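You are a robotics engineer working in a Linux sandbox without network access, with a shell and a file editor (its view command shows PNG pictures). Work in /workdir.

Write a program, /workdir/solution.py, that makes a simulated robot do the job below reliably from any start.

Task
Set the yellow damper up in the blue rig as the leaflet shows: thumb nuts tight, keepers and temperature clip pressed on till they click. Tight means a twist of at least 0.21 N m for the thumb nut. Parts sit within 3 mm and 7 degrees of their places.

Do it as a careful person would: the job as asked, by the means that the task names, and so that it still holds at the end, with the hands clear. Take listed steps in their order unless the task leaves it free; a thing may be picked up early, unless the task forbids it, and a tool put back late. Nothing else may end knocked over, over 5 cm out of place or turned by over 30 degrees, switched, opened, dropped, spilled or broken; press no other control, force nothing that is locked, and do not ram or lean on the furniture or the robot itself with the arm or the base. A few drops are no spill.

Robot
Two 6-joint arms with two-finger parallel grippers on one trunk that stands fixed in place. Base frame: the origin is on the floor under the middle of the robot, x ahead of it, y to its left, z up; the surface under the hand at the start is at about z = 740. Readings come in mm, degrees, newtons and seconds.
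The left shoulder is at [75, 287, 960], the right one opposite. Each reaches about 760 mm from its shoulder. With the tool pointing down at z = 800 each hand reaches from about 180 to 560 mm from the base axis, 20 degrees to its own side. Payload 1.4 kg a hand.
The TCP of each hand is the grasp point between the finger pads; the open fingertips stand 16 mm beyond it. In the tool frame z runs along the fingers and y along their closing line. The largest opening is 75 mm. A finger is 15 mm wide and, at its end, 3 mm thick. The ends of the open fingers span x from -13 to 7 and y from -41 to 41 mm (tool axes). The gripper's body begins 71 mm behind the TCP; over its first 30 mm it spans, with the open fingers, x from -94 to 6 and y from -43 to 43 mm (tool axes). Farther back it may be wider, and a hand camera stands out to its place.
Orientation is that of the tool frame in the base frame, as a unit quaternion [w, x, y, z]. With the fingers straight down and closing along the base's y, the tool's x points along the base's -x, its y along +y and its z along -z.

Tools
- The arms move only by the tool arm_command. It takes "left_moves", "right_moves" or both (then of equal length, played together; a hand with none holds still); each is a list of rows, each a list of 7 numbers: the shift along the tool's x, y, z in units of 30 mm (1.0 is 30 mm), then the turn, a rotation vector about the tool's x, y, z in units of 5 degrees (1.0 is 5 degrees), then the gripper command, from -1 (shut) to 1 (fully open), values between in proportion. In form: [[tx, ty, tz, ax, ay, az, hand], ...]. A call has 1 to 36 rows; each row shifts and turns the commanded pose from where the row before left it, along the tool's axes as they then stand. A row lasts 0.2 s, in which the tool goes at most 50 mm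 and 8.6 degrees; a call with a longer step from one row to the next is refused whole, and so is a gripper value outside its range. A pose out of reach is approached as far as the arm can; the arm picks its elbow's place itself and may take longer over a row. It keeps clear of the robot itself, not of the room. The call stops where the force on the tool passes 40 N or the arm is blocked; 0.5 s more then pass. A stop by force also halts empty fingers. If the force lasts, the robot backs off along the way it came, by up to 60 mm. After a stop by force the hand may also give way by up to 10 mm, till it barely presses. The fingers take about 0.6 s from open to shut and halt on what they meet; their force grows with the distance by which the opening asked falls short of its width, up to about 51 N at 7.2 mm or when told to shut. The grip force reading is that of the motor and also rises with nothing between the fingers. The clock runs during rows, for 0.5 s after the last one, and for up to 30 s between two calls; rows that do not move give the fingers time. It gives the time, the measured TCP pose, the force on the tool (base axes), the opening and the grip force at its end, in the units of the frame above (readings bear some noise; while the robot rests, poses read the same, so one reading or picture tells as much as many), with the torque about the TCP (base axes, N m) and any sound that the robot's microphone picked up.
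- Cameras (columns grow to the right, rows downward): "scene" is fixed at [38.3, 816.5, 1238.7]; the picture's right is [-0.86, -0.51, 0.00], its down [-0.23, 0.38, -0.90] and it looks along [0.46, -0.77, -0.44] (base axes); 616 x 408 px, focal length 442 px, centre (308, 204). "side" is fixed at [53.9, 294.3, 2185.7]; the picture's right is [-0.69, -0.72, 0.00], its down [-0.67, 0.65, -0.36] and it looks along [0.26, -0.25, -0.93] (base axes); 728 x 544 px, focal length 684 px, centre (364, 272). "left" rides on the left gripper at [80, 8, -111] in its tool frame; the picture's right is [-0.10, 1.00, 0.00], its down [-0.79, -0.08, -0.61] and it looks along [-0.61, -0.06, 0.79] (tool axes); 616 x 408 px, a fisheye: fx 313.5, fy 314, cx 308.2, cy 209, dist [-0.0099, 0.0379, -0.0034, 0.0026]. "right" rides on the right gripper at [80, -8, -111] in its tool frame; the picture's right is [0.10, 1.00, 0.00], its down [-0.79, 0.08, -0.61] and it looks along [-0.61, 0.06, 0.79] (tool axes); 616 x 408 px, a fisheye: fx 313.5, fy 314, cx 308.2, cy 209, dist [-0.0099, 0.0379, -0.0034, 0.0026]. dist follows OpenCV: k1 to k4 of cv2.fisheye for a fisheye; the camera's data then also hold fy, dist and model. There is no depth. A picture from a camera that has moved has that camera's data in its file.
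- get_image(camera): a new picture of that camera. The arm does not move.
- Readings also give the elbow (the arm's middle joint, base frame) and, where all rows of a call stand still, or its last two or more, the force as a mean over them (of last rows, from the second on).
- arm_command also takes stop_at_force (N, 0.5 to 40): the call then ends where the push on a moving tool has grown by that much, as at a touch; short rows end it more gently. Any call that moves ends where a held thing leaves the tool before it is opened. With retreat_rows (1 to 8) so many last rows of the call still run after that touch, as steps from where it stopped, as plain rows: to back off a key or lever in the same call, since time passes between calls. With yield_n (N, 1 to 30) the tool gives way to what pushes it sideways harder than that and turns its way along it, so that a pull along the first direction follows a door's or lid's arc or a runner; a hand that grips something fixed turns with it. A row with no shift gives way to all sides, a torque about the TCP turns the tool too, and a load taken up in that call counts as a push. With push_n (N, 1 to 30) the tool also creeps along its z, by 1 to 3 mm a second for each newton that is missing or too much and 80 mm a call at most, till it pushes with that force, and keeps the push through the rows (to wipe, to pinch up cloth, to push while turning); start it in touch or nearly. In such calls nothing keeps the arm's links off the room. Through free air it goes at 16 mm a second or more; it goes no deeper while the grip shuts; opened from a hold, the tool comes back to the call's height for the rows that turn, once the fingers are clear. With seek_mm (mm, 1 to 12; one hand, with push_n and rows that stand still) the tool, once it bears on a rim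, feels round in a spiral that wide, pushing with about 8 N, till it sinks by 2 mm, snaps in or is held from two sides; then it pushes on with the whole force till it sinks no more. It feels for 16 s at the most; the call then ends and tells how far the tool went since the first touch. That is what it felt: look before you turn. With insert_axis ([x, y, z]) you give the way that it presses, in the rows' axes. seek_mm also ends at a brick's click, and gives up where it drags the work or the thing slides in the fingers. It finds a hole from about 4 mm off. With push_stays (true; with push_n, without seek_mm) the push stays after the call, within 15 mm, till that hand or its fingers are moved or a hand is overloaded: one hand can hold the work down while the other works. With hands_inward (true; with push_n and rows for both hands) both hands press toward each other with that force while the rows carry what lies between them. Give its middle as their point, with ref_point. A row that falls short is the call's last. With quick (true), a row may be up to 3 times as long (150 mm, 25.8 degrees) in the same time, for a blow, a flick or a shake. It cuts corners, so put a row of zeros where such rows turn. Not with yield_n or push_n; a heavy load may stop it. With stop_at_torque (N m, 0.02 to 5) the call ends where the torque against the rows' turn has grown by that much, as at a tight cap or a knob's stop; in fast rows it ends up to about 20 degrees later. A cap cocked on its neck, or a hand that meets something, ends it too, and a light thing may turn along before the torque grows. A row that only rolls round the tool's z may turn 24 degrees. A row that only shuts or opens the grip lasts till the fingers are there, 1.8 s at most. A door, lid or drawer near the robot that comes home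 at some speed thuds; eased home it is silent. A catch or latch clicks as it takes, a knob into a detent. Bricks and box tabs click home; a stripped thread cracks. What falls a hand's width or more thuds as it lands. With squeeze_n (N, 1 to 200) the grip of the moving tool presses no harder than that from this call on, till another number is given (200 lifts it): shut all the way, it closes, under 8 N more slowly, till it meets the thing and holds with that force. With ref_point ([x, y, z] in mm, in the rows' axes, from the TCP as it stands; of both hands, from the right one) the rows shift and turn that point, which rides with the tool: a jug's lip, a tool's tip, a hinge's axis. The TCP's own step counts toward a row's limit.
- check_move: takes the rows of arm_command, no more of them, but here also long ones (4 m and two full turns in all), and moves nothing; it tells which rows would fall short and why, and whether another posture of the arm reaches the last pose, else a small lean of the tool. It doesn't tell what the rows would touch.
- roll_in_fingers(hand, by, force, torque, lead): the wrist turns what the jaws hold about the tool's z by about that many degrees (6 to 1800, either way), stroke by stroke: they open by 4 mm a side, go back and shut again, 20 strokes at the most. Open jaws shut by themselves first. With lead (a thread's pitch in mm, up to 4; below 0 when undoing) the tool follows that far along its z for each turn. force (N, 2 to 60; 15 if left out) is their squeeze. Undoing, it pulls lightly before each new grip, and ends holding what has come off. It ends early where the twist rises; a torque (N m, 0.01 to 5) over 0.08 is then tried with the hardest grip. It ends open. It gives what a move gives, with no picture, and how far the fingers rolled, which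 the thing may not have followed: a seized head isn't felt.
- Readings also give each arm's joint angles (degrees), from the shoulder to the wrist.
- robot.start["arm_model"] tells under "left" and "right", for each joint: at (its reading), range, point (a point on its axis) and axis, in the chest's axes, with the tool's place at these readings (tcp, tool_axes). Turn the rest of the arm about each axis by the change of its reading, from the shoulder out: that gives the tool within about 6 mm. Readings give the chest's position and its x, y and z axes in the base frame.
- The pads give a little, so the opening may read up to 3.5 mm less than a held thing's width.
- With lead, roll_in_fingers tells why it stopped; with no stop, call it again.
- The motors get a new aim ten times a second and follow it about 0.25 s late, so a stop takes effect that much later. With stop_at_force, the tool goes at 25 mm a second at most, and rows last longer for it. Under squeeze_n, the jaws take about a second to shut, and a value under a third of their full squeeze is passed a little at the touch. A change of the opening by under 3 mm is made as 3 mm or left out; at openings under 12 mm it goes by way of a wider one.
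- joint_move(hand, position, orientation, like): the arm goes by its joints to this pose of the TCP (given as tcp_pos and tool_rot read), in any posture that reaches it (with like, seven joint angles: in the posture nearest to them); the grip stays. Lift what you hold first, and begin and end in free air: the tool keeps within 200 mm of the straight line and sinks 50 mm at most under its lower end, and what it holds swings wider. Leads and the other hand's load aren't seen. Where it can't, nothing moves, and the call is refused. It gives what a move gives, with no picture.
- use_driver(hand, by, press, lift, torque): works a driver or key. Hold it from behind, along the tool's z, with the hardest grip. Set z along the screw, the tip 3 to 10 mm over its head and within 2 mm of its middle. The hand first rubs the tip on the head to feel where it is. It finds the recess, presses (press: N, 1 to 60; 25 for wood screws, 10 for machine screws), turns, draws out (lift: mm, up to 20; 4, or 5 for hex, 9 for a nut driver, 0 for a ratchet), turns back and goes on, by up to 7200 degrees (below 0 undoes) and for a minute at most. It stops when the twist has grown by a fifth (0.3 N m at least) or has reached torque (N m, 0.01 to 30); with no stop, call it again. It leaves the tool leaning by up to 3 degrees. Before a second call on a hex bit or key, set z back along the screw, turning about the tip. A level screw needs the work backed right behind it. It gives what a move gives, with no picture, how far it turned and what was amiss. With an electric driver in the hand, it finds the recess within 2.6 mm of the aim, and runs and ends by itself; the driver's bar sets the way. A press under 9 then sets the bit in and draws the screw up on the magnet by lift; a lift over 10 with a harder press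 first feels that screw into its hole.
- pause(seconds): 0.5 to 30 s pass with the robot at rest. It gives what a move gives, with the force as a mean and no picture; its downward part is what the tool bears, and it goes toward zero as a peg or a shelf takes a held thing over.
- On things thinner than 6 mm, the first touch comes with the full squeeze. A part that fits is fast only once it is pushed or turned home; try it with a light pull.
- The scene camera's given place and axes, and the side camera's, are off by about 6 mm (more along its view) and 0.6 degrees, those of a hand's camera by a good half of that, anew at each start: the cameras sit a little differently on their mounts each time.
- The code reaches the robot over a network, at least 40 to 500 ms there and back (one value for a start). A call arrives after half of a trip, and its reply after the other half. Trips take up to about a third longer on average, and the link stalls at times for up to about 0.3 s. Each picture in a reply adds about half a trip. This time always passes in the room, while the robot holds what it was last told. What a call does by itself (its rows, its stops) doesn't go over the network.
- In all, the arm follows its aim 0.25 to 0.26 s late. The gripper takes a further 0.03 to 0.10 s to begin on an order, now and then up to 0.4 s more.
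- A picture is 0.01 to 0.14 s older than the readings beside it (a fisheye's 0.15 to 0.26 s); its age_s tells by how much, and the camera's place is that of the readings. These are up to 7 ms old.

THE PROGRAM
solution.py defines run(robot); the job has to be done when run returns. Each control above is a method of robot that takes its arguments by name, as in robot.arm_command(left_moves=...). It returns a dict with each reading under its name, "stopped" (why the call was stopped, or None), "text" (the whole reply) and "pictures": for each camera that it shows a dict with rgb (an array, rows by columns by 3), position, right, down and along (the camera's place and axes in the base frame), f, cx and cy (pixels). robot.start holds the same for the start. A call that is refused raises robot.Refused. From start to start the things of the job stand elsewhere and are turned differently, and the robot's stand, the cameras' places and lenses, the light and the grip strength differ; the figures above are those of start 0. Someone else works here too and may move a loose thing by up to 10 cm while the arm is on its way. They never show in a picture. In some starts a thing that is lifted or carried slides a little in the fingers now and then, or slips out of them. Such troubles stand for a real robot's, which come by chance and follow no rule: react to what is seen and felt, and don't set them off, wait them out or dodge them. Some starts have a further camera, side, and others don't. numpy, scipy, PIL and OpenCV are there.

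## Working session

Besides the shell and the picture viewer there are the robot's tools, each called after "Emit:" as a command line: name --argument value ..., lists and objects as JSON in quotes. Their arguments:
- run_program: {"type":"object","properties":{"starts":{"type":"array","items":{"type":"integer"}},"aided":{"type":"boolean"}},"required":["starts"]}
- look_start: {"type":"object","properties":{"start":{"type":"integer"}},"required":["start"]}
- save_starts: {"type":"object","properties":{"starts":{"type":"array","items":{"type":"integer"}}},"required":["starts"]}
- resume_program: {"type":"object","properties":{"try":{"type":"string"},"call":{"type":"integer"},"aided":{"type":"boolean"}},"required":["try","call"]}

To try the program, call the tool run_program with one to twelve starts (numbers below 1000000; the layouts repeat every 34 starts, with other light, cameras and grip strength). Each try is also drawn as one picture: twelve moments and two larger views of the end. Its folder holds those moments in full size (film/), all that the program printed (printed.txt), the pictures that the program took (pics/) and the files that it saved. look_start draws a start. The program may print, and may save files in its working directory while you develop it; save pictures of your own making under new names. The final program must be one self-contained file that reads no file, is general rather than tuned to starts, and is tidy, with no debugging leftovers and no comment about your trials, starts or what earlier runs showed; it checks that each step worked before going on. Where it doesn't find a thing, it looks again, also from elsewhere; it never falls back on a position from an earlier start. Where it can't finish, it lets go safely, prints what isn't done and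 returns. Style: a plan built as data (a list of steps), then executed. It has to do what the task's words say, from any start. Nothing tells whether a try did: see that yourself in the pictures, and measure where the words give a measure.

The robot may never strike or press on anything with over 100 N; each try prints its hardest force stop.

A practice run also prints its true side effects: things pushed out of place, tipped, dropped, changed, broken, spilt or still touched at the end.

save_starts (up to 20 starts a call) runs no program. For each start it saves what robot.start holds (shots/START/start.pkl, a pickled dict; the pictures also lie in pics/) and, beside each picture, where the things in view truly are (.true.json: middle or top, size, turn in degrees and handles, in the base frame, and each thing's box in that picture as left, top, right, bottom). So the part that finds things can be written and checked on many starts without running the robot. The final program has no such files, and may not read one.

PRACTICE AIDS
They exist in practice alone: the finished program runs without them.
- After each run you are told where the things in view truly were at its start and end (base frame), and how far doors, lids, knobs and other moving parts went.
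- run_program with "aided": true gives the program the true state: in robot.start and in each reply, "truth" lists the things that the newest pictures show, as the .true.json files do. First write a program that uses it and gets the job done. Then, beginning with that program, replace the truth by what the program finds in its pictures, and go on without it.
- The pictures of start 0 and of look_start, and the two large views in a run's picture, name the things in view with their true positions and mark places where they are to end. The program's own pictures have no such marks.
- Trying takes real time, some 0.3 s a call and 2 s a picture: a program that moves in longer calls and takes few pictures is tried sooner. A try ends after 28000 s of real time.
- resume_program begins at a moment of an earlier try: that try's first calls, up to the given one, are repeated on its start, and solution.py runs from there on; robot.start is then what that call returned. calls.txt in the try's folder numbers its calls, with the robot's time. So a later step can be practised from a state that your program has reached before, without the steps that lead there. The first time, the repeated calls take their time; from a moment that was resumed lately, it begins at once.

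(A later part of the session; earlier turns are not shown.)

```bash
cd /workdir && cat src/e_view.py src/f_hand.py; cat dev.py bm.py fv.py t_f2.py t_n2.py t_r.py lg.sh
```

```text
# ---------------------------------------------------------------- pictures and edge fitting

TONES = np.array([[0.25, 1, 0.5], [0.5, -1, 0.5], [0.25, 0, -1]], np.float32)  # light, red, yellow


def given_camera_pose(picture):
    axes = np.array([picture["right"], picture["down"], picture["along"]], float).T
    return frame(picture["position"], Rotation.from_matrix(axes).as_matrix())


def sample(image, pixels, how=cv2.INTER_LINEAR):
    return cv2.remap(image, pixels.astype(np.float32), None, how)


class View:
    """A picture of a hand camera; pose is the camera's (x right, y down, z along)."""

    def __init__(self, picture, pose):
        self.pose = pose
        self.rgb = np.ascontiguousarray(picture["rgb"], np.uint8)
        self.focal = np.array([picture["f"], picture.get("fy", picture["f"])])
        self.centre = np.array([picture["cx"], picture["cy"]])
        self.lens = np.r_[np.asarray(picture["dist"], float)[::-1], 1.0]
        self.free = np.zeros(self.rgb.shape[:2], np.uint8)
        self.free[4:-4, 4:-4] = 1
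        self.hand = self.links = self.labels = None

    def project(self, points):
        local = (points - self.pose[:3, 3]) @ self.pose[:3, :3]
        radius = np.maximum(norm(local[..., :2]), 1e-9)
        angle = np.arctan2(radius, local[..., 2])
        bent = angle * np.polyval(self.lens, np.minimum(angle, 1.5) ** 2)
        return self.centre + self.focal * local[..., :2] * (bent / radius)[..., None]

    def rays(self, pixels):
        """The pixels' directions in the camera's axes."""
        offset = (np.asarray(pixels, float) - self.centre) / self.focal
        bent = np.maximum(norm(offset), 1e-9)
        angle = bent
        for _ in range(8):
            angle = bent / np.polyval(self.lens, angle ** 2)
        return np.concatenate([offset * (np.sin(angle) / bent)[..., None], np.cos(angle)[..., None]], -1)

    def blank_out(self, points, margin):
        """Marks what the points' hull covers as not showing the scene."""
        hull = cv2.convexHull(self.project(points).round().astype(np.int32))
        cv2.fillPoly(self.free, [hull], 0)
        cv2.polylines(self.free, [hull], True, 0, 2 * margin + 1)

    def sees(self, points):
        return sample(self.free, self.project(points)[None], cv2.INTER_NEAREST)[0] > 0

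    def hidden(self, points, bodies, grow):
        """Which of the points lie behind any of bodies = [(shape, pose)], grown by a margin."""
        hidden = np.zeros(len(points), bool)
        for shape, pose in bodies:
            back = inverse(pose)
            hidden[~hidden] = shape.hides(apply(back, self.pose[:3, 3]), apply(back, points[~hidden]), grow)
        return hidden

    def unhidden(self, points, bodies):
        """Those of the points that are in the picture and not behind the bodies."""
        points = points[self.sees(points)]
        return points[~self.hidden(points, bodies, -0.25)]

    def visible_edges(self, bodies, others=(), behind=None):
        """Edge points and tangents of bodies that nothing hides. behind: only those that this body would hide."""
        eye = self.pose[:3, 3]
        found = [(shape.edges(apply(inverse(pose), eye)), pose) for shape, pose in bodies]
        points = np.vstack([apply(pose, edge[0]) for edge, pose in found])
        tangents = np.vstack([edge[1] @ pose[:3, :3].T for edge, pose in found])
        keep = self.sees(points)
        if behind:
            keep[keep] = self.hidden(points[keep], [behind], -1.2)
        for group, grow in ((bodies, -0.25), (others, 1.5)):
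            keep[keep] = ~self.hidden(points[keep], group, grow)
        return points[keep], tangents[keep]

    def edge_profiles(self, points, tangents, reach):
        """For each edge point: its normal's gradient by the point's place, and the contrast
        at half-pixel steps along that normal."""
        pixels = self.project(points)
        slopes = np.stack([(self.project(points + 0.1 * axis) - pixels) / 0.1 for axis in np.eye(3)], -1)
        along = np.einsum("nij,nj->ni", slopes, tangents)
        along /= np.maximum(norm(along), 1e-9)[:, None]
        normals = along[:, ::-1] * (1, -1)
        steps = np.arange(-2 * reach - 4, 2 * reach + 5) / 2
        places = pixels[:, None] + steps[:, None] * normals[:, None]
        tones = sum(sample(self.rgb, places + side * along[:, None], cv2.INTER_CUBIC) @ TONES
                    for side in (-1.0, 0.0, 1.0)) / 3
        contrast = norm(tones[:, 3:] + tones[:, 2:-1] - tones[:, 1:-2] - tones[:, :-3]) / 2
        contrast = (contrast[:, 1:] + contrast[:, :-1]) / (2 * tones[..., 0].mean(1, keepdims=True) + 60)
        contrast *= sample(self.free, places[:, 2:-2], cv2.INTER_NEAREST)
        return np.einsum("ni,nij->nj", normals, slopes), contrast


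def on_level(eye, rays, z):
    """Where rays from eye meet the level z."""
    return eye + rays * ((z - eye[..., 2]) / np.minimum(rays[..., 2], -1e-3))[..., None]


def nearest_edges(contrast, expected, width):
    """For each profile the offset (pixels) of the likeliest edge about expected, and its strength."""
    left, middle, right = contrast[:, :-2], contrast[:, 1:-1], contrast[:, 2:]
    peaks = (middle > left) & (middle >= right) & (left > 0) & (right > 0)
    steps = (np.arange(middle.shape[1]) - middle.shape[1] // 2) / 2
    offsets = steps + (right - left) / np.maximum(2 * middle - left - right, 1e-6) / 4
    strength = peaks * middle ** 2 / (middle ** 2 + 0.12 ** 2)
    score = strength * np.sqrt(middle) * np.exp(-0.5 * ((steps - expected[:, None]) / width) ** 2)
    best = np.arange(len(score)), score.argmax(1)
    return np.where(peaks[best], offsets[best], 0), strength[best]


def covariance(deviations, pose=frame()):
    """The covariance of a six-part step, from its standard deviations along and about a pose's axes."""
    axes = np.kron(np.eye(2), pose[:3, :3])
    return axes * np.maximum(deviations, 1e-3) ** 2 @ axes.T


@dataclass
class Fit:
    step: np.ndarray         # how the bodies have to be nudged
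    information: np.ndarray  # inverse covariance of that step, from the pictures alone
    support: float           # share of the visible edges that the pictures confirm
    count: int               # number of visible edge points


def fit_edges(views, bodies, about, spread, others=(), reaches=(8, 4, 2, 2), behind=None):
    """Moves bodies = [(shape, pose)] as one, about a point, until their edges lie on those in
    the views. spread: standard deviations (or the covariance) of the six-part step."""
    prior = np.linalg.inv(spread if np.ndim(spread) == 2 else covariance(spread))
    step, fit = np.zeros(6), Fit(np.zeros(6), np.zeros((6, 6)), 0.0, 0)
    for reach in reaches:
        moved = [(shape, nudged(pose, step, about)) for shape, pose in bodies]
        rows, contrasts = [], []
        for view in views:
            points, tangents = view.visible_edges(moved, others, behind)
            if len(points):
                gradient, contrast = view.edge_profiles(points, tangents, reach)
                rows.append(np.c_[gradient, np.radians(np.cross(points - about - step[:3], gradient))])
                contrasts.append(contrast)
        if sum(map(len, rows)) < 8:
            return Fit(step, np.zeros((6, 6)), 0.0, 0)
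        rows, contrast, change = np.vstack(rows), np.vstack(contrasts), np.zeros(6)
        for width in np.geomspace(reach, max(reach / 3, 0.8), 4):
            offsets, strength = nearest_edges(contrast, rows @ change, width)
            for _ in range(2):
                miss = offsets - rows @ change
                weights = strength / (1 + (miss / width) ** 2) ** 2
                information = (rows.T * weights) @ rows / max(width, 1.5) ** 2
                pull = (rows.T * weights) @ offsets / max(width, 1.5) ** 2
                change = np.linalg.solve(information + prior, pull - prior @ step)
        step = difference(nudged(nudged(frame(about), step), change), frame(about))
        support = np.mean(strength / (1 + (offsets - rows @ change) ** 4))
        fit = Fit(step, information, float(support), len(rows))
    return fit


# ---------------------------------------------------------------- one hand

STIFFNESS = np.radians([80, 80, 80, 10, 10, 10])         # N m for a degree by which a joint trails its command
FRICTION = np.array([0.38, 0.5, 0.5, 0.7, 0.74, 0.64])   # how far each joint trails when it bears nothing
RUBBING = np.array([0, 0.08, 0.08, 0, 0, 0])             # and how much farther for each N m
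PLAY = np.array([0.16, 0.07, 0.04, 0.07, 0.08, 0.07])    # how far each link trails its motor
JERK = np.array([[0.05, 0.2, 0.35, 0.12, 0.08, 0.08],    # how far each joint may miss a step onward
                 [0.08, 0.3, 0.45, 0.22, 0.12, 0.12]])   # and a step back
SUBSETS = np.array(list(itertools.product((0, 1), repeat=6)))[1:]
SHOULDER = np.eye(6)[1]
MOST_ROWS = 36
MOST_LEAD = 9.0  # a joint that trails its command by more for long counts as blocked


class Setback(Exception):
    """A move didn't come off; the step may be tried again."""


class Hand:
    """An arm with its gripper and camera. Poses are true ones, as far as they are calibrated;
    joint angles are as the motors read them."""

    def __init__(self, robot, name):
        self.robot, self.name, self.side = robot, name, SIDES[name]
        self.base, self.offsets, self.sag = frame(), np.zeros(6), np.zeros(6)
        self.links, self.wood, self.heard = None, None, ""
        self.take_readings(robot.start)
        self.mount = inverse(forward(self.side, self.joints)) @ given_camera_pose(robot.start["pictures"][name])
        self.aim, self.aim_is_known, self.drag = self.joints, False, np.zeros(6)
        self.load, self.touching = np.zeros(6), False
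        self.opening = FULL_OPENING

    def take_readings(self, reply):
        joints = np.delete(reply[self.name + "_joint angles"], 2)
        miss = reply[self.name + "_tcp_pos"] - forward(self.side, joints)[:3, 3]
        self.joints = joints + np.linalg.pinv(jacobian(self.side, joints, np.zeros(3))[:3]) @ miss
        self.links = np.clip(self.joints if self.links is None else self.links, self.joints - PLAY, self.joints + PLAY)
        self.force = np.array(reply[self.name + "_ft_force"], float)
        self.torque = np.array(reply[self.name + "_wrist_torque"], float)
        self.width = reply[self.name + "_grip_width"]
        self.heard += str(reply.get("heard", ""))

    def pose_at(self, links):
        return self.base @ forward(self.side, links + self.offsets + self.sag * gravity_torques(self.side, links))

    def joints_for(self, poses):
        joints = backward(self.side, inverse(self.base) @ poses) - self.offsets
        return joints - self.sag * gravity_torques(self.side, joints)

    def within_reach(self, poses):
        """The poses, drawn toward the shoulder where the elbow would be too straight."""
        inward = (apply(self.base, shoulder(self.side)) - poses[..., :3, 3]) * (1, 1, 0)
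        poses = poses.copy()
        for _ in range(50):
            poses[..., :3, 3] += inward / 300 * (self.joints_for(poses)[..., 2:3] < BENT)
        return poses

    @property
    def pose(self):
        return self.pose_at(self.links)

    def friction(self, joints):
        return FRICTION + RUBBING * np.abs(gravity_torques(self.side, joints))

    def look(self):
        self.take_readings(self.robot.pause(seconds=0.5))
        view = View(self.robot.get_image(camera=self.name)["pictures"][self.name], self.pose @ self.mount)
        view.hand, view.links = self, self.links
        self.hide_fingers(view)
        return view

    def hide_fingers(self, view):
        view.free[4:-4, 4:-4] = 1
        for piece in finger_pieces(self.width):
            view.blank_out(apply(view.pose @ inverse(self.mount), piece), 2)

    def fix_aim(self, anew=False):
        """Gives an absolute command, so that the relative rows start from a known one."""
        if anew or not self.aim_is_known:
            pose = forward(self.side, self.aim)
            x, y, z, w = Rotation.from_matrix(pose[:3, :3]).as_quat()
            with contextlib.suppress(self.robot.Refused):
                reply = self.robot.joint_move(hand=self.name, position=pose[:3, 3].tolist(), orientation=[w, x, y, z],
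                                              like=np.insert(self.aim, 2, 0).tolist())
                self.take_readings(reply)
                self.aim_is_known = True
                if reply["stopped"]:
                    self.lose_aim()
                    raise Setback(reply["stopped"])

    def lose_aim(self):
        self.aim, self.aim_is_known, self.drag = self.joints, False, np.zeros(6)

    def command(self, aims, hold=0, may_stop=False, **options):
        """Plays commanded joint angles, one set a row. Returns why it stopped early, or None."""
        poses, rows = forward(self.side, np.vstack([self.aim, *aims] + [aims[-1]] * hold)), []
        for start, end in zip(poses, poses[1:]):
            step = difference(inverse(start) @ end, frame())
            count = int(max(norm(step[:3]) / 48, norm(step[3:]) / 8.3)) + 1
            for done in range(count):
                shift = turn(step[3:], -done / count) @ step[:3]
                rows.append(np.r_[shift / count / 30, step[3:] / count / 5, 2 * self.opening / FULL_OPENING - 1].tolist())
        for first in range(0, len(rows), MOST_ROWS):
            reply = self.robot.arm_command(**{self.name + "_moves": rows[first:first + MOST_ROWS]}, **options)
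            self.take_readings(reply)
            if reply["stopped"]:
                self.lose_aim()
                if may_stop:
                    return reply["stopped"]
                raise Setback(reply["stopped"])
        self.aim = aims[-1]
        return None

    def follow(self, path, hold=0, touching=False, lead=0, **options):
        """Moves through joint angles, one set a row, leading each joint by its friction and load.
        touching: the hand may end up bearing on something. lead: what it takes to press on that."""
        if not self.touching:
            self.load = np.clip(self.aim - self.joints - self.drag * self.friction(self.joints), -6, 6)
        self.touching, aims = touching, []
        for previous, joints in zip([self.joints, *path], path):
            self.drag = np.clip(self.drag + 8 * (joints - previous), -1, 1)
            aims.append(joints + self.load + self.drag * self.friction(joints))
        return self.command(np.clip(np.array(aims) + lead, LOWEST + 1, HIGHEST - 1), hold, **options)

    def leads_to_bear(self, path, weight, point):
        """How the leads have to change along a path for a weight (N) that hangs at a point of the tool."""
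        leads = weight * leads_to_press(self.side, np.vstack([self.joints, path]) + self.offsets, point)
        return leads[0] - leads[1:]

    def swing(self, joints, hold=0):
        """Goes to joint angles, all joints in step."""
        return self.follow(paced(self.side, [self.joints, joints]), hold)
< truncated lines 291-371 >
...ts)[..., 2] / 1000 / STIFFNESS


def paced(side, corners, stride=28.0, twist=5.0):
    """Joint angles along a line of corners, evenly spaced for the tool, slower at both ends."""
    path = np.vstack([np.linspace(start, end, 4, endpoint=False) for start, end in zip(corners, corners[1:])] + [corners[-1]])
    poses = forward(side, path)
    steps = np.array([difference(*pair) for pair in zip(poses[1:], poses)])
    rows = np.r_[0, np.cumsum(np.maximum(norm(steps[:, :3]) / stride, norm(steps[:, 3:]) / twist) + 1e-9)]
    pace = np.r_[0.3, 0.7, np.ones(max(int(np.ceil(rows[-1])) - 1, 0)), 0.7, 0.3]
    return np.stack([np.interp(np.cumsum(pace) / pace.sum() * rows[-1], rows, joint) for joint in path.T], -1)


import sys;sys.path.insert(0,'/workdir')
import sol
from sol import *
import pickle,time,os,re
np.set_printoptions(suppress=True,precision=2,linewidth=200)
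KINDS={k.name:k for k in vars(sol).values() if isinstance(k,Kind)}
TRUE={'load cell':'load cell','crosshead':'crosshead block','damper':'test damper','spacer':'eye spacer','bush':'eye bush','washer':'eye washer','weight':'load weight','sensor':'stroke sensor','saddle':'load saddle','thumb nut':'thumb nut','keeper':'sensor keeper'}
class Spy:
    def __init__(s,robot,n=0): s.r=robot;s.n=n;s.start=robot.start;s.Refused=robot.Refused;s.truth=None;s.t=robot.start.get('time_s',0);s.f=open('calls.log','a')
    def __getattr__(s,k):
        def call(**kw):
            key='left_moves' if 'left_moves' in kw else 'right_moves'
            if G.drop and G.carrying and k=='arm_command' and len(kw[key])>=9:
                j=min(G.drop,len(kw[key])-4);G.drop=0;rows=[list(x) for x in kw[key][:j+3]]
                for x in rows[j:]: x[6]=1
                s.r.arm_command(**{key:rows});r=s.r.arm_command(**{key:[[0,0,0,0,0,0,-1]]*3});s.n+=2;r['stopped']='forced drop';return r
            r=getattr(s.r,k)(**kw);s.n+=1;s.truth=r.get('truth',s.truth);s.t=r.get('time_s',s.t)
            h='left' if 'left_moves' in kw or kw.get('hand')=='left' else 'right'
            if k!='get_image':
                t=r['text'];ex=[l for l in t.split('\n') if not re.match(r'(left|right)[_ ]|time_s|chest',l)]
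                s.f.write('%d %s %.1f %s %s F%s T%s w%s %s %s\n'%(s.n,k,s.t,h,r.get(h+'_tcp_pos'),r.get(h+'_ft_force'),r.get(h+'_wrist_torque'),r.get(h+'_grip_width'),{a:(len(b) if 'moves' in a else b) for a,b in kw.items() if a not in('position','orientation','like','hand')},' | '.join(ex)[:600]));s.f.flush()
            return r
        return call
class G: drop=0;carrying=False;drops={};spy=None;k=0;last=None;f=None;views=[]
def say(*a):
    if G.f is None: G.f=open('log.txt','a')
    print('[%d %.0f]'%(G.spy.n,G.spy.t),*[('%.2f'%x if isinstance(x,float) else x) for x in a],file=G.f,flush=True)
def note(*a):
    if a[0]=='surveyed': G.views=a[1];return
    if a[0]=='candidate' and G.spy.n<95: return
    if len(a)>1 and isinstance(a[1],View):
        v,bodies,fit=a[1:4]
        if G.last is None or G.last[0] is not v:
            G.k+=1;G.last=(v,cv2.resize(v.rgb[...,::-1].copy(),None,fx=2,fy=2,interpolation=cv2.INTER_CUBIC))
            os.makedirs('o',exist_ok=True)
        im=G.last[1];col=(255,0,255) if a[0]!='rig' else (0,255,0)
        for u in v.project(v.visible_edges(bodies)[0]): cv2.circle(im,tuple(((u+.5)*32-8).astype(int)),12,col,-1,cv2.LINE_AA,4)
        cv2.imwrite('o/%04d.jpg'%G.spy.n,im)
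        names={id(k.shape):k.name for k in KINDS.values()}
        with open('views.pkl','ab') as f: pickle.dump(dict(n=G.spy.n,tag=a[0],png=cv2.imencode('.png',v.rgb)[1],free=cv2.imencode('.png',v.free)[1],pose=v.pose,focal=v.focal,centre=v.centre,lens=v.lens,tool=v.pose@inverse(v.hand.mount),hand=v.hand.name,wood=v.hand.wood,bodies=[(names.get(id(s),'rig'),p) for s,p in bodies],truth=G.spy.truth,support=fit.support),f)
        say(a[0],'step',fit.step,'sup',fit.support,'n',fit.count,*a[4:])
    else: say(*a)
sol.note=note
def dump(b,name):
    hs=[{k:v for k,v in vars(h).items() if k!='robot'} for h in b.hands]
    pickle.dump((G.spy.n,hs,[[(t.kind.name,t.pose) for t in L] for L in (b.loose,b.placed)],b.working and b.working.name),open(name+'.pkl','wb'));say('checkpoint',name)
def restore(robot,path):
    n,hs,L,w=pickle.load(open(path,'rb'));G.spy=Spy(robot,n);b=Fitter.__new__(Fitter);b.hands=[]
    for d in hs:
        h=Hand.__new__(Hand);h.heard='';vars(h).update(d);h.robot=G.spy;b.hands.append(h)
    b.loose,b.placed=[[Thing(KINDS[k],p) for k,p in l] for l in L];b.working=next((h for h in b.hands if h.name==w),None)
    b.grip=b.doubtful=None;b.shunned=[];b.dropped=set();b.chance=np.random.default_rng(0)
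    return b
def fresh(robot):
    G.spy=Spy(robot);return Fitter(G.spy)
def survey(b):
    b.survey();views=G.views;pickle.dump([dict(hand=v.hand.name,links=v.links,png=cv2.imencode('.png',v.rgb)[1]) for v in views]+[G.spy.start],open('sv.pkl','wb'));dump(b,'c0')
def go(b,first=None,last=18):
    first=len(b.placed) if first is None else first;failed=set()
    for i in range(first,last):
        if any(j in failed for j in NEEDS.get(i,())): failed.add(i);continue
        G.drop=G.drops.get(i,0);t=time.process_time();ok=b.carry_out(STEPS[i]);say('STEP',i,'ok' if ok else 'FAILED','cpu',time.process_time()-t,tr(STEPS[i].kind))
        if not ok:
            print('FAILED',i);failed.add(i)
            if i<5: break
            b.doubtful=None
            with contextlib.suppress(Setback): b.put_right(STEPS[i])
        dump(b,'c%d'%(i+1))
    if last==18: b.stand_down(STEPS[i])
def tr(kind):
    return [(t['centre'],t['yaw'],t['tilt'],t['foot_top_z']) for t in G.spy.truth or [] if t['name']==TRUE.get(kind.name) or 'clip' in t['name'] and kind is CLIP]
_cmd=Hand.command
def _command(h,aims,hold=0,**o):
    a0,q0=h.aim.copy(),h.joints.copy();r=_cmd(h,aims,hold,**o)
    with open('moves.pkl','ab') as f: pickle.dump(dict(n=G.spy.n,hand=h.name,a0=a0,q0=q0,aims=np.array(aims),hold=hold,q1=h.joints.copy(),F=h.force,T=h.torque,w=h.width,touch=h.touching,stop=r,load=h.load.copy()),f)
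    return r
Hand.command=_command
def peek(h,kind):
    os.makedirs('o',exist_ok=True);v=h.look();cv2.imwrite('o/%04d.jpg'%G.spy.n,cv2.resize(v.rgb[...,::-1].copy(),None,fx=2,fy=2,interpolation=cv2.INTER_CUBIC));return tr(kind)
NEEDS={7:[5],8:[6],9:[7],10:[8],12:[11],13:[11],16:[15],17:[16]}
_travel=Bench.travel
def _trav(b,hand,pose,grip=None):
    G.carrying=bool(grip)
    try: return _travel(b,hand,pose,grip)
    finally: G.carrying=False
Bench.travel=_trav
_again=Fitter.find_again
def _ag(b,thing,step):
    try: _again(b,thing,step)
    finally: say('again',thing.kind.name,[(t.middle,round(tilt_of(t.pose))) for t in b.loose if t.kind is thing.kind],tr(thing.kind))
Fitter.find_again=_ag
import os,sys,glob,json
os.environ['OMP_NUM_THREADS']='1'
from dev import *
import dev
class R: start={};Refused=Exception
MID={'load cell':(0,31,35.5),'crosshead':(0,-12.5,35.5),'damper':(0,0,18),'spacer':(0,0,6),'bush':(0,0,13.5),'washer':(0,0,1.5),'weight':(0,0,7),'sensor':(0,0,8),'saddle':(0,0,22.5),'thumb nut':(0,0,8),'keeper':(0,0,7.5)}
sol.note=lambda *a:None
def rest(path):
    cwd=os.getcwd();path=os.path.abspath(path);os.chdir('/tmp');b=restore(R,path);os.chdir(cwd);return b
def load(d):
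    b=rest(d+'/c0.pkl');sv=pickle.load(open(d+'/sv.pkl','rb'));st=sv[-1];views=[]
    for r in sv[:-1]:
        h=next(h for h in b.hands if h.name==r['hand']);p=dict(st['pictures'][h.name]);p['rgb']=cv2.imdecode(r['png'],1)
        v=View(p,h.pose_at(r['links'])@h.mount);v.hand,v.links=h,r['links'];h.width=75;h.hide_fingers(v);views.append(v)
    return b,views
def truth(s):
    T={}
    for f in glob.glob(f'/workdir/shots/{s%34}/pics/*.true.json'):
        for t in json.load(open(f))['things']: T[(t['name'],tuple(t['centre']))]=t
    return list(T.values())
def start_of(d): return int(d.rstrip('/').split('start')[-1])
def origin(b):
    o=-np.mean([apply(h.base,shoulder(h.side))[:2]-shoulder(h.side)[:2] for h in b.hands],0)
    return np.round((o-(15,27.8))/50)*50+(15,27.8)
def errors(b,s):
    o=np.r_[origin(b),740];out=[]
    for t in truth(s):
        k=next(k for k,n in TRUE.items() if n==t['name']);c=[x for x in b.loose if x.kind.name==k]
        if not c: out.append((k,999,0));continue
        x=min(c,key=lambda x:norm(apply(x.pose,MID[k])+o-t['centre']))
        out.append((k,norm((apply(x.pose,MID[k])+o-t['centre'])),wrap(yaw_of(x.pose)-t['yaw']-90,360/x.kind.symmetry)*(x.kind.symmetry<5)))
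    return out
def mosaic(views,area=((-300,400),(-600,600)),z=5,cell=1.0):
    P=cells(np.array(area),z,cell);acc=np.zeros(P.shape);W=np.zeros(P.shape[:2])
    for v in views:
        px=v.project(P);t=v.pose[:3,3]-P;w=(300**2*t[...,2]/norm(t)**3)**6*sample(v.free,px,cv2.INTER_NEAREST)
        acc+=sample(v.rgb,px)*w[...,None];W+=w
    return (acc/(W[...,None]+1e-30)).astype(np.uint8)[...,::-1].copy()
def overlay(b,views,area=((-300,400),(-600,600)),cell=1.0):
    im=mosaic(views,area,5,cell)
    for t in b.loose+b.placed:
        for p in apply(t.pose,t.kind.shape.points[::2]):
            cv2.circle(im,(int((p[1]-area[1][0])/cell),int((p[0]-area[0][0])/cell)),0,(255,0,255))
    return im[::-1,::-1].copy()
def draw(v,bodies,k=2,col=(255,0,255),im=None):
    if im is None: im=cv2.resize(v.rgb[...,::-1].copy(),None,fx=k,fy=k,interpolation=cv2.INTER_CUBIC)
    for u in v.project(v.visible_edges(bodies)[0]): cv2.circle(im,tuple(((u+.5)*k*16-8).astype(int)),10,col,-1,cv2.LINE_AA,4)
    return im
def grid(ims,cols,out='/workdir/v/a.png'):
    ims=list(ims)
    while len(ims)%cols: ims.append(ims[0]*0)
    cv2.imwrite(out,np.vstack([np.hstack(ims[i:i+cols]) for i in range(0,len(ims),cols)]))
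def report(b,d):
    e=errors(b,start_of(d))
    print(d,origin(b),'missing',[k.name for k in b.missing()],'bad',[(k,round(x,1),round(y)) for k,x,y in e if x>2.5 or abs(y)>2],'leaflet',[(t.pose[:2,3].round(),round(yaw_of(t.pose))) for t in b.loose if t.kind is LEAFLET],flush=True)
if __name__=='__main__':
    for d in sorted(sum([glob.glob('runs/'+a) for a in sys.argv[2:]],[]),key=start_of):
        if sys.argv[1]=='saved': b=rest(d+'/c0.pkl')
        else: b,views=load(d);b.loose=[];b.take_stock(views,TOP)
        report(b,d)
from bm import *
def moves(d):
    f=open('runs/'+d+'/moves.pkl','rb');R_=[]
    try:
        while 1: R_.append(pickle.load(f))
    except EOFError: pass
    return R_
def pics(b,d,n0,n1):
    M=moves(d);out=[];st=pickle.load(open('runs/'+d+'/sv.pkl','rb'))[-1];mount={}
    for h in b.hands:
        mount[h.name]=inverse(forward(h.side,np.delete(st[h.name+'_joint angles'],2)))@given_camera_pose(st['pictures'][h.name])
    for f in sorted(glob.glob('runs/'+d+'/pics/*.png'),key=lambda f:int(os.path.basename(f).split('_')[0])):
        n,name=os.path.basename(f)[:-4].split('_');n=int(n)
        if not n0-250<=n<=n1+250 or name not in('left','right'): continue
        h=next(h for h in b.hands if h.name==name);j=json.load(open(f[:-4]+'.json'));C=given_camera_pose(j)
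        MM=[m for m in M if m['hand']==name and abs(m['n']-n)<300]
        P=forward(h.side,np.array([m['q1'] for m in MM]))@mount[name]
        e=norm(P[:,:3,3]-C[:3,3])+100*norm(P[:,:3,2]-C[:3,2])+np.abs([m['n']-n for m in MM])/300;m=MM[e.argmin()]
        if not n0<=m['n']<=n1 or e.min()>8: continue
        p=dict(rgb=cv2.imread(f)[...,::-1],**{k:j[k] for k in('f','fy','cx','cy','dist')})
        links=np.clip(m['q0'],m['q1']-PLAY,m['q1']+PLAY)
        v=View(p,h.pose_at(links)@h.mount);v.hand,v.links,v.n,v.file=h,links,m['n'],n;h.width=m['w'];h.hide_fingers(v);out.append(v)
    return out
def crop(v,point,bodies=(),half=60,k=3):
    c=v.project(np.array(point,float)).astype(int);x0,y0=np.clip(c-half,0,(616-2*half,408-2*half))
    im=draw(v,bodies,k) if len(bodies) else cv2.resize(v.rgb[...,::-1].copy(),None,fx=k,fy=k,interpolation=cv2.INTER_CUBIC)
    im=im[y0*k:(y0+2*half)*k,x0*k:(x0+2*half)*k].copy();cv2.putText(im,str(v.n),(5,20),0,.7,(0,255,255),2);return im
from fv import *
def pr(*a):
    if a[0] in('made out',): print('  ',*a)
sol.note=pr
for d,c,kind,n0,n1,P in (('045_start39',7,WASHER,438,470,(436,313,749)),('045_start45',8,WASHER,616,650,(558,216,741)),('045_start62',15,SADDLE,976,1100,(621,64,760)),('045_start43',4,DAMPER,237,274,(356,-28,758))):
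    b=rest('runs/%s/c%d.pkl'%(d,c));o=np.r_[origin(b),740];V=pics(b,d,n0,n1);P=np.array(P)-o
    t=max(b.loose_ones(kind),key=lambda t:t.pose[1,3]);b.loose.remove(t)
    spots = [(0, -30, 19), (0, 30, 19), *cells([(-24, 25), (-54, 55)], 8.0, 12).reshape(-1, 3)]
    perches=[stand.pose @ flat(*spot) for stand in b.loose_ones(STAND) for spot in spots if kind is WASHER]
    area=np.clip(P[:2,None]+(-130,170),TOP[:,:1],TOP[:,1:]);t0=time.process_time()
    g=Seeker(V,area,b.bodies()).fallen(kind,perches)
    print(d,P,len(V),[(x.middle.round(),round(tilt_of(x.pose))) for x in g[:6]],'%.0fs'%(time.process_time()-t0));t0=time.process_time()
    V=[v for v in V if v.sees(P[None])[0]];V.sort(key=lambda v:norm(v.pose[:3,3]-P));V=[b.set_right(v) for v in V[:3]]
    x=b.make_out(V,kind,P[:2,None]+np.array([-30,30])*kind.shape.reach/15,perches)
    print('  ->',x and (apply(x.pose,MID[kind.name]),tilt_of(x.pose)),'%.0fs'%(time.process_time()-t0))
    if x: pickle.dump(x.pose,open('v/fallen_%s.pkl'%d[-2:],'wb'))
from fv import *
def pr(*a):
    if a[0] in('made out',): print('  ',*a)
sol.note=pr
b=rest('runs/046_start81/c10.pkl');b.loose.remove(b.loose_ones(NUT)[0])
for n0,n1,P in ((700,716,(74.4,-252.3)),(760,772,(-136.5,-156.2))):
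    V=[v for v in pics(b,'046_start81',n0,n1) if v.sees(np.array([[*P,8.]]))[0]];V.sort(key=lambda v:norm(v.pose[:3,3]-(*P,8)));V=[b.set_right(v) for v in V[:3]]
    x=b.make_out(V,NUT,np.array(P)[:,None]+np.array([-30,30])*NUT.shape.reach/15,[]);print(x and (x.middle,tilt_of(x.pose)))
from bm import *
def audit(hand,grasps,pose,terrain):
    tools=(pose@grasps.poses).reshape(-1,4,4);w=np.tile(grasps.widths,len(grasps.poses))
    k=(tools[:,2,2]<-0.1)&(np.abs(tools[:,2,1])<0.8);tools,w=tools[k],w[k]
    j=hand.joints_for(tools);s=slack(j);k=s>0;tools,w,j,s=tools[k],w[k],j[k],s[k]
    if not len(tools): return print('none')
    H=terrain.headroom(carried(tools,HOUSING),6);H0=terrain.headroom(carried(tools,HOUSING),1.5);A=arm_room(hand,j,terrain);F=terrain.headroom(carried(tools,finger_points(w)),0)
    m=np.min([s-3,H0-3,(A-5)/3,(F-1.2)*3],0)
    for i in np.argsort(-m)[:4]: print(hand.name,'slack %.1f H6 %.1f H1 %.1f arm %.1f F %.1f zz %.2f roll %.2f'%(s[i],H[i],H0[i],A[i],F[i],tools[i,2,2],tools[i,2,1]),j[i].round())
for d,c,kind in (('047_start104',17,WEIGHT),('047_start110',7,BUSH)):
    b=rest('runs/%s/c%d.pkl'%(d,c));t=b.loose_ones(kind)[0];T=b.terrain(t);print(d)
    for h in b.hands: audit(h,grasps_of(kind,True),t.pose,T)
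#!/bin/bash
# lg.sh run first last : log lines between call numbers
awk -v a=$2 -v b=$3 '{n=substr($1,2)+0} n>=a && n<=b' runs/$1/log.txt | grep -v "^\[[0-9 ]*\] rig\|base step" | uniq | sed 's/  */ /g; s/\[ /[/g; s/ \]/]/g' | cut -c1-${4:-200}
```

```bash
cd /workdir && sed -n 130,215p src/f_hand.py; ./lg.sh 047_start107 120 240 | grep -v candidate | head -40; ./lg.sh 047_start111 200 335 | grep -v candidate | head -30; ./lg.sh 047_start108 480 620 | grep -v candidate | head -30
```

```text
    def swing(self, joints, hold=0):
        """Goes to joint angles, all joints in step."""
        return self.follow(paced(self.side, [self.joints, joints]), hold)

    def slide(self, pose, stride=4.0, hold=0, **options):
        """Goes straight to a pose, stride mm a row."""
        start = self.pose
        step = difference(pose, start)
        count = int(max(norm(step[:3]), 2 * norm(step[3:])) / stride) + 1
        path = self.joints_for(np.array([nudged(start, step * done / count) for done in range(count + 1)]))
        return self.follow(path[1:] + self.joints - path[0], hold, **options)

    def wheel(self, tool, centre, first, last, stride=7.5, hold=1, **options):
        """Goes from one angle to another of a tool pose that turns about the upright through a centre."""
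        angles = np.linspace(first, last, int(abs(last - first) / stride) + 2)[1:]
        path = self.joints_for(np.array([nudged(tool, np.r_[np.zeros(5), angle], centre) for angle in angles]))
        return self.follow(path, hold, **options)

    def set_grip(self, opening, hold=0, **options):
        self.opening = opening
        return self.command([self.aim], hold, **options)

    def finest_step(self, miss, slopes):
        """The change of the joints that is likeliest to undo a miss."""
        chosen = slopes * SUBSETS[:, None]
        steps = np.linalg.solve(np.swapaxes(chosen, 1, 2) @ chosen + np.eye(6), (miss @ chosen)[..., None])[..., 0]
        jerks = np.where(steps * self.drag > 0, *JERK) * SUBSETS
        step = steps[np.argmin(norm(miss - steps @ slopes.T) ** 2 + jerks ** 2 @ (slopes ** 2).sum(0) / 2)]
        return np.where(np.abs(step) > 0.02, step, 0)

    def home_in(self, pose, point, tolerance, tries=10):
        """Creeps till a point of the tool is where it is at pose. tolerance: along and about the three axes."""
        weights, band, stuck = 1 / np.array(tolerance), 2 * (self.friction(self.joints) + PLAY), np.zeros(6)
        start, wander = self.aim - self.joints, max(9 - self.joints[2] / 5, 0)  # a straight elbow wanders
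        for _ in range(tries):
            if np.any(np.abs(self.aim - self.joints - start) > band + 3.5 + wander):
                raise Setback("something is in the hand's way")
            miss = weights * difference(pose @ frame(point), self.pose @ frame(point))
            if np.abs(miss).max() < 1:
                return
            step = self.finest_step(miss, weights[:, None] * jacobian(self.side, self.joints, point))
            way, before = np.sign(step), self.links
            take_up = band * np.where(way * self.drag > 0, 0.06 * stuck, 0.4 * (1 + np.abs(self.drag)))
            self.drag = np.where(way, way, self.drag)
            self.command(np.linspace(self.aim, self.aim + step + way * take_up, 4)[1:], 2)
            stuck = np.where(way, way * (self.links - before) < np.abs(step) / 4, stuck)

    def dip_line(self, point):
        """How a point of the tool moves for each mm that the shoulder lowers it, and the degrees that takes."""
        slope = self.base[:3, :3] @ jacobian(self.side, self.joints, point)[:3, 1]
        return slope / -slope[2], 1 / -slope[2]

    def dip(self, point, z):
        """Lowers a point of the tool toward the height z by the shoulder alone, since the elbow moves in
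        jerks. It presses with a few newtons on what it meets. Returns the height reached."""
        def height():
            return apply(self.pose, point)[2]

        step = SHOULDER * self.dip_line(point)[1]
        self.follow(self.joints + np.linspace(0, height() - z, 5)[1:, None] * step, 2, touching=True)
        if height() > z + 2:
            self.command([self.aim + min(height() - z, 6) * step], 2)
        return height()

    def push(self, joints, force, point):
        """At these joint angles, presses down for a second with a point of the tool."""
        lead = force * leads_to_press(self.side, joints + self.offsets, point)
        lasting = lead * min(1, MOST_LEAD / np.abs(lead).max())
        self.fix_aim()
        self.touching = True
        self.command(joints + np.array([lasting] * 3 + [lead] * 3 + [lasting, lead / force]), may_stop=True)

    def relax(self, hold=1):
        """Commands the joints to where they are, so that the hand neither bears nor presses."""
        self.fix_aim()
        self.load, self.drag, self.touching = np.zeros(6), np.zeros(6), True
        self.command(np.linspace(self.aim, self.joints, 3)[1:], hold)


def leads_to_press(side, joints, point):
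    """By how much the command has to lead joint angles (..., 6) for each newton that a point presses down with."""
    poses, points, axes = skeleton(side, joints)
    tip = (poses[..., :3, :3] @ point[..., None])[..., 0] + poses[..., :3, 3]
    return -np.cross(axes, tip[..., None, :] - points)[..., 2] / 1000 / STIFFNESS


[121 259] pick look step [0.69 -0.03 -0.42 0. 0. -0.07] sup 0.54 n 370 0.00
[124 266] shut 9.00 9.60 [0.43 0.78 0.41 0.09 -0.34 -0.38]
[128 268] SETBACK forced drop
[160 324] closer [-137.92 -282.56 13.19] 0.00 3
[160 324] made out []
[234 461] again crosshead [] [([371.0, -306.0, 782.0], -74.0, 17, [740.0, 824.0])]
[202 412] pick look step [1.01 -0.09 -0.2 -0. 0. 0.] sup 0.68 n 156 0.00
[205 417] shut 28.20 29 [1.35 -0.33 0.41 -0.31 -0.02 -0.1]
[209 420] SETBACK forced drop
[242 482] closer [-52.83 -251.54 7.05] 0.00 3
[242 482] made out []
[330 637] closer [-53.32 -251.17 14.65] 90.00 3
[330 637] made out []
[330 637] again spacer [] [([464.0, 174.0, 786.0], -153.0, 0, [780.0, 792.0]), ([411.0, -223.0, 754.0], -76.0, 43, [738.0, 771.0])]
[480 903] pick look step [0.08 -0.08 0.01 0. 0. 0.] sup 0.43 n 143 0.06
[483 908] shut 30.10 32 [1.04 -0.43 0.91 -0.02 -0.28 0.25]
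[487 911] SETBACK forced drop
[499 939] after step [0.07 -0.05 -0.74 0.04 -0.02 -0.] sup 0.38 n 231 [0.38, 0.35, 0.37, 0.27, 0.25]
[499 939] there 0.38 0.00 0.12
[527 981] closer [67.64 193.56 2.04] 0.00 3
[527 981] made out []
[604 1114] closer [38.53 -115.19 16.04] 0.00 0
[616 1143] closer [13.01 302.35 10.04] 0.00 3
[616 1143] made out []
[616 1143] closer [38.2 -69.27 16.04] 0.00 0
[616 1143] closer [38.12 -42.6 16.04] 0.00 0
[616 1143] again washer [(array([13.86, 298.93, 21.04]), 0)] [([635.0, 317.0, 749.0], -76.0, 151, [738.0, 760.0]), ([579.0, 426.0, 760.0], -78.0, 0, [759.0, 762.0])]
[616 1143] == washer on the load cell pin left 9.38 32 True 0.00 pitch 25.00 at [0. 0. 6.] [13.86 298.93 19.]
[620 1155] pick look step [0.69 0.25 0.25 -0. 0. -0.] sup 0.59 n 138 0.06
```

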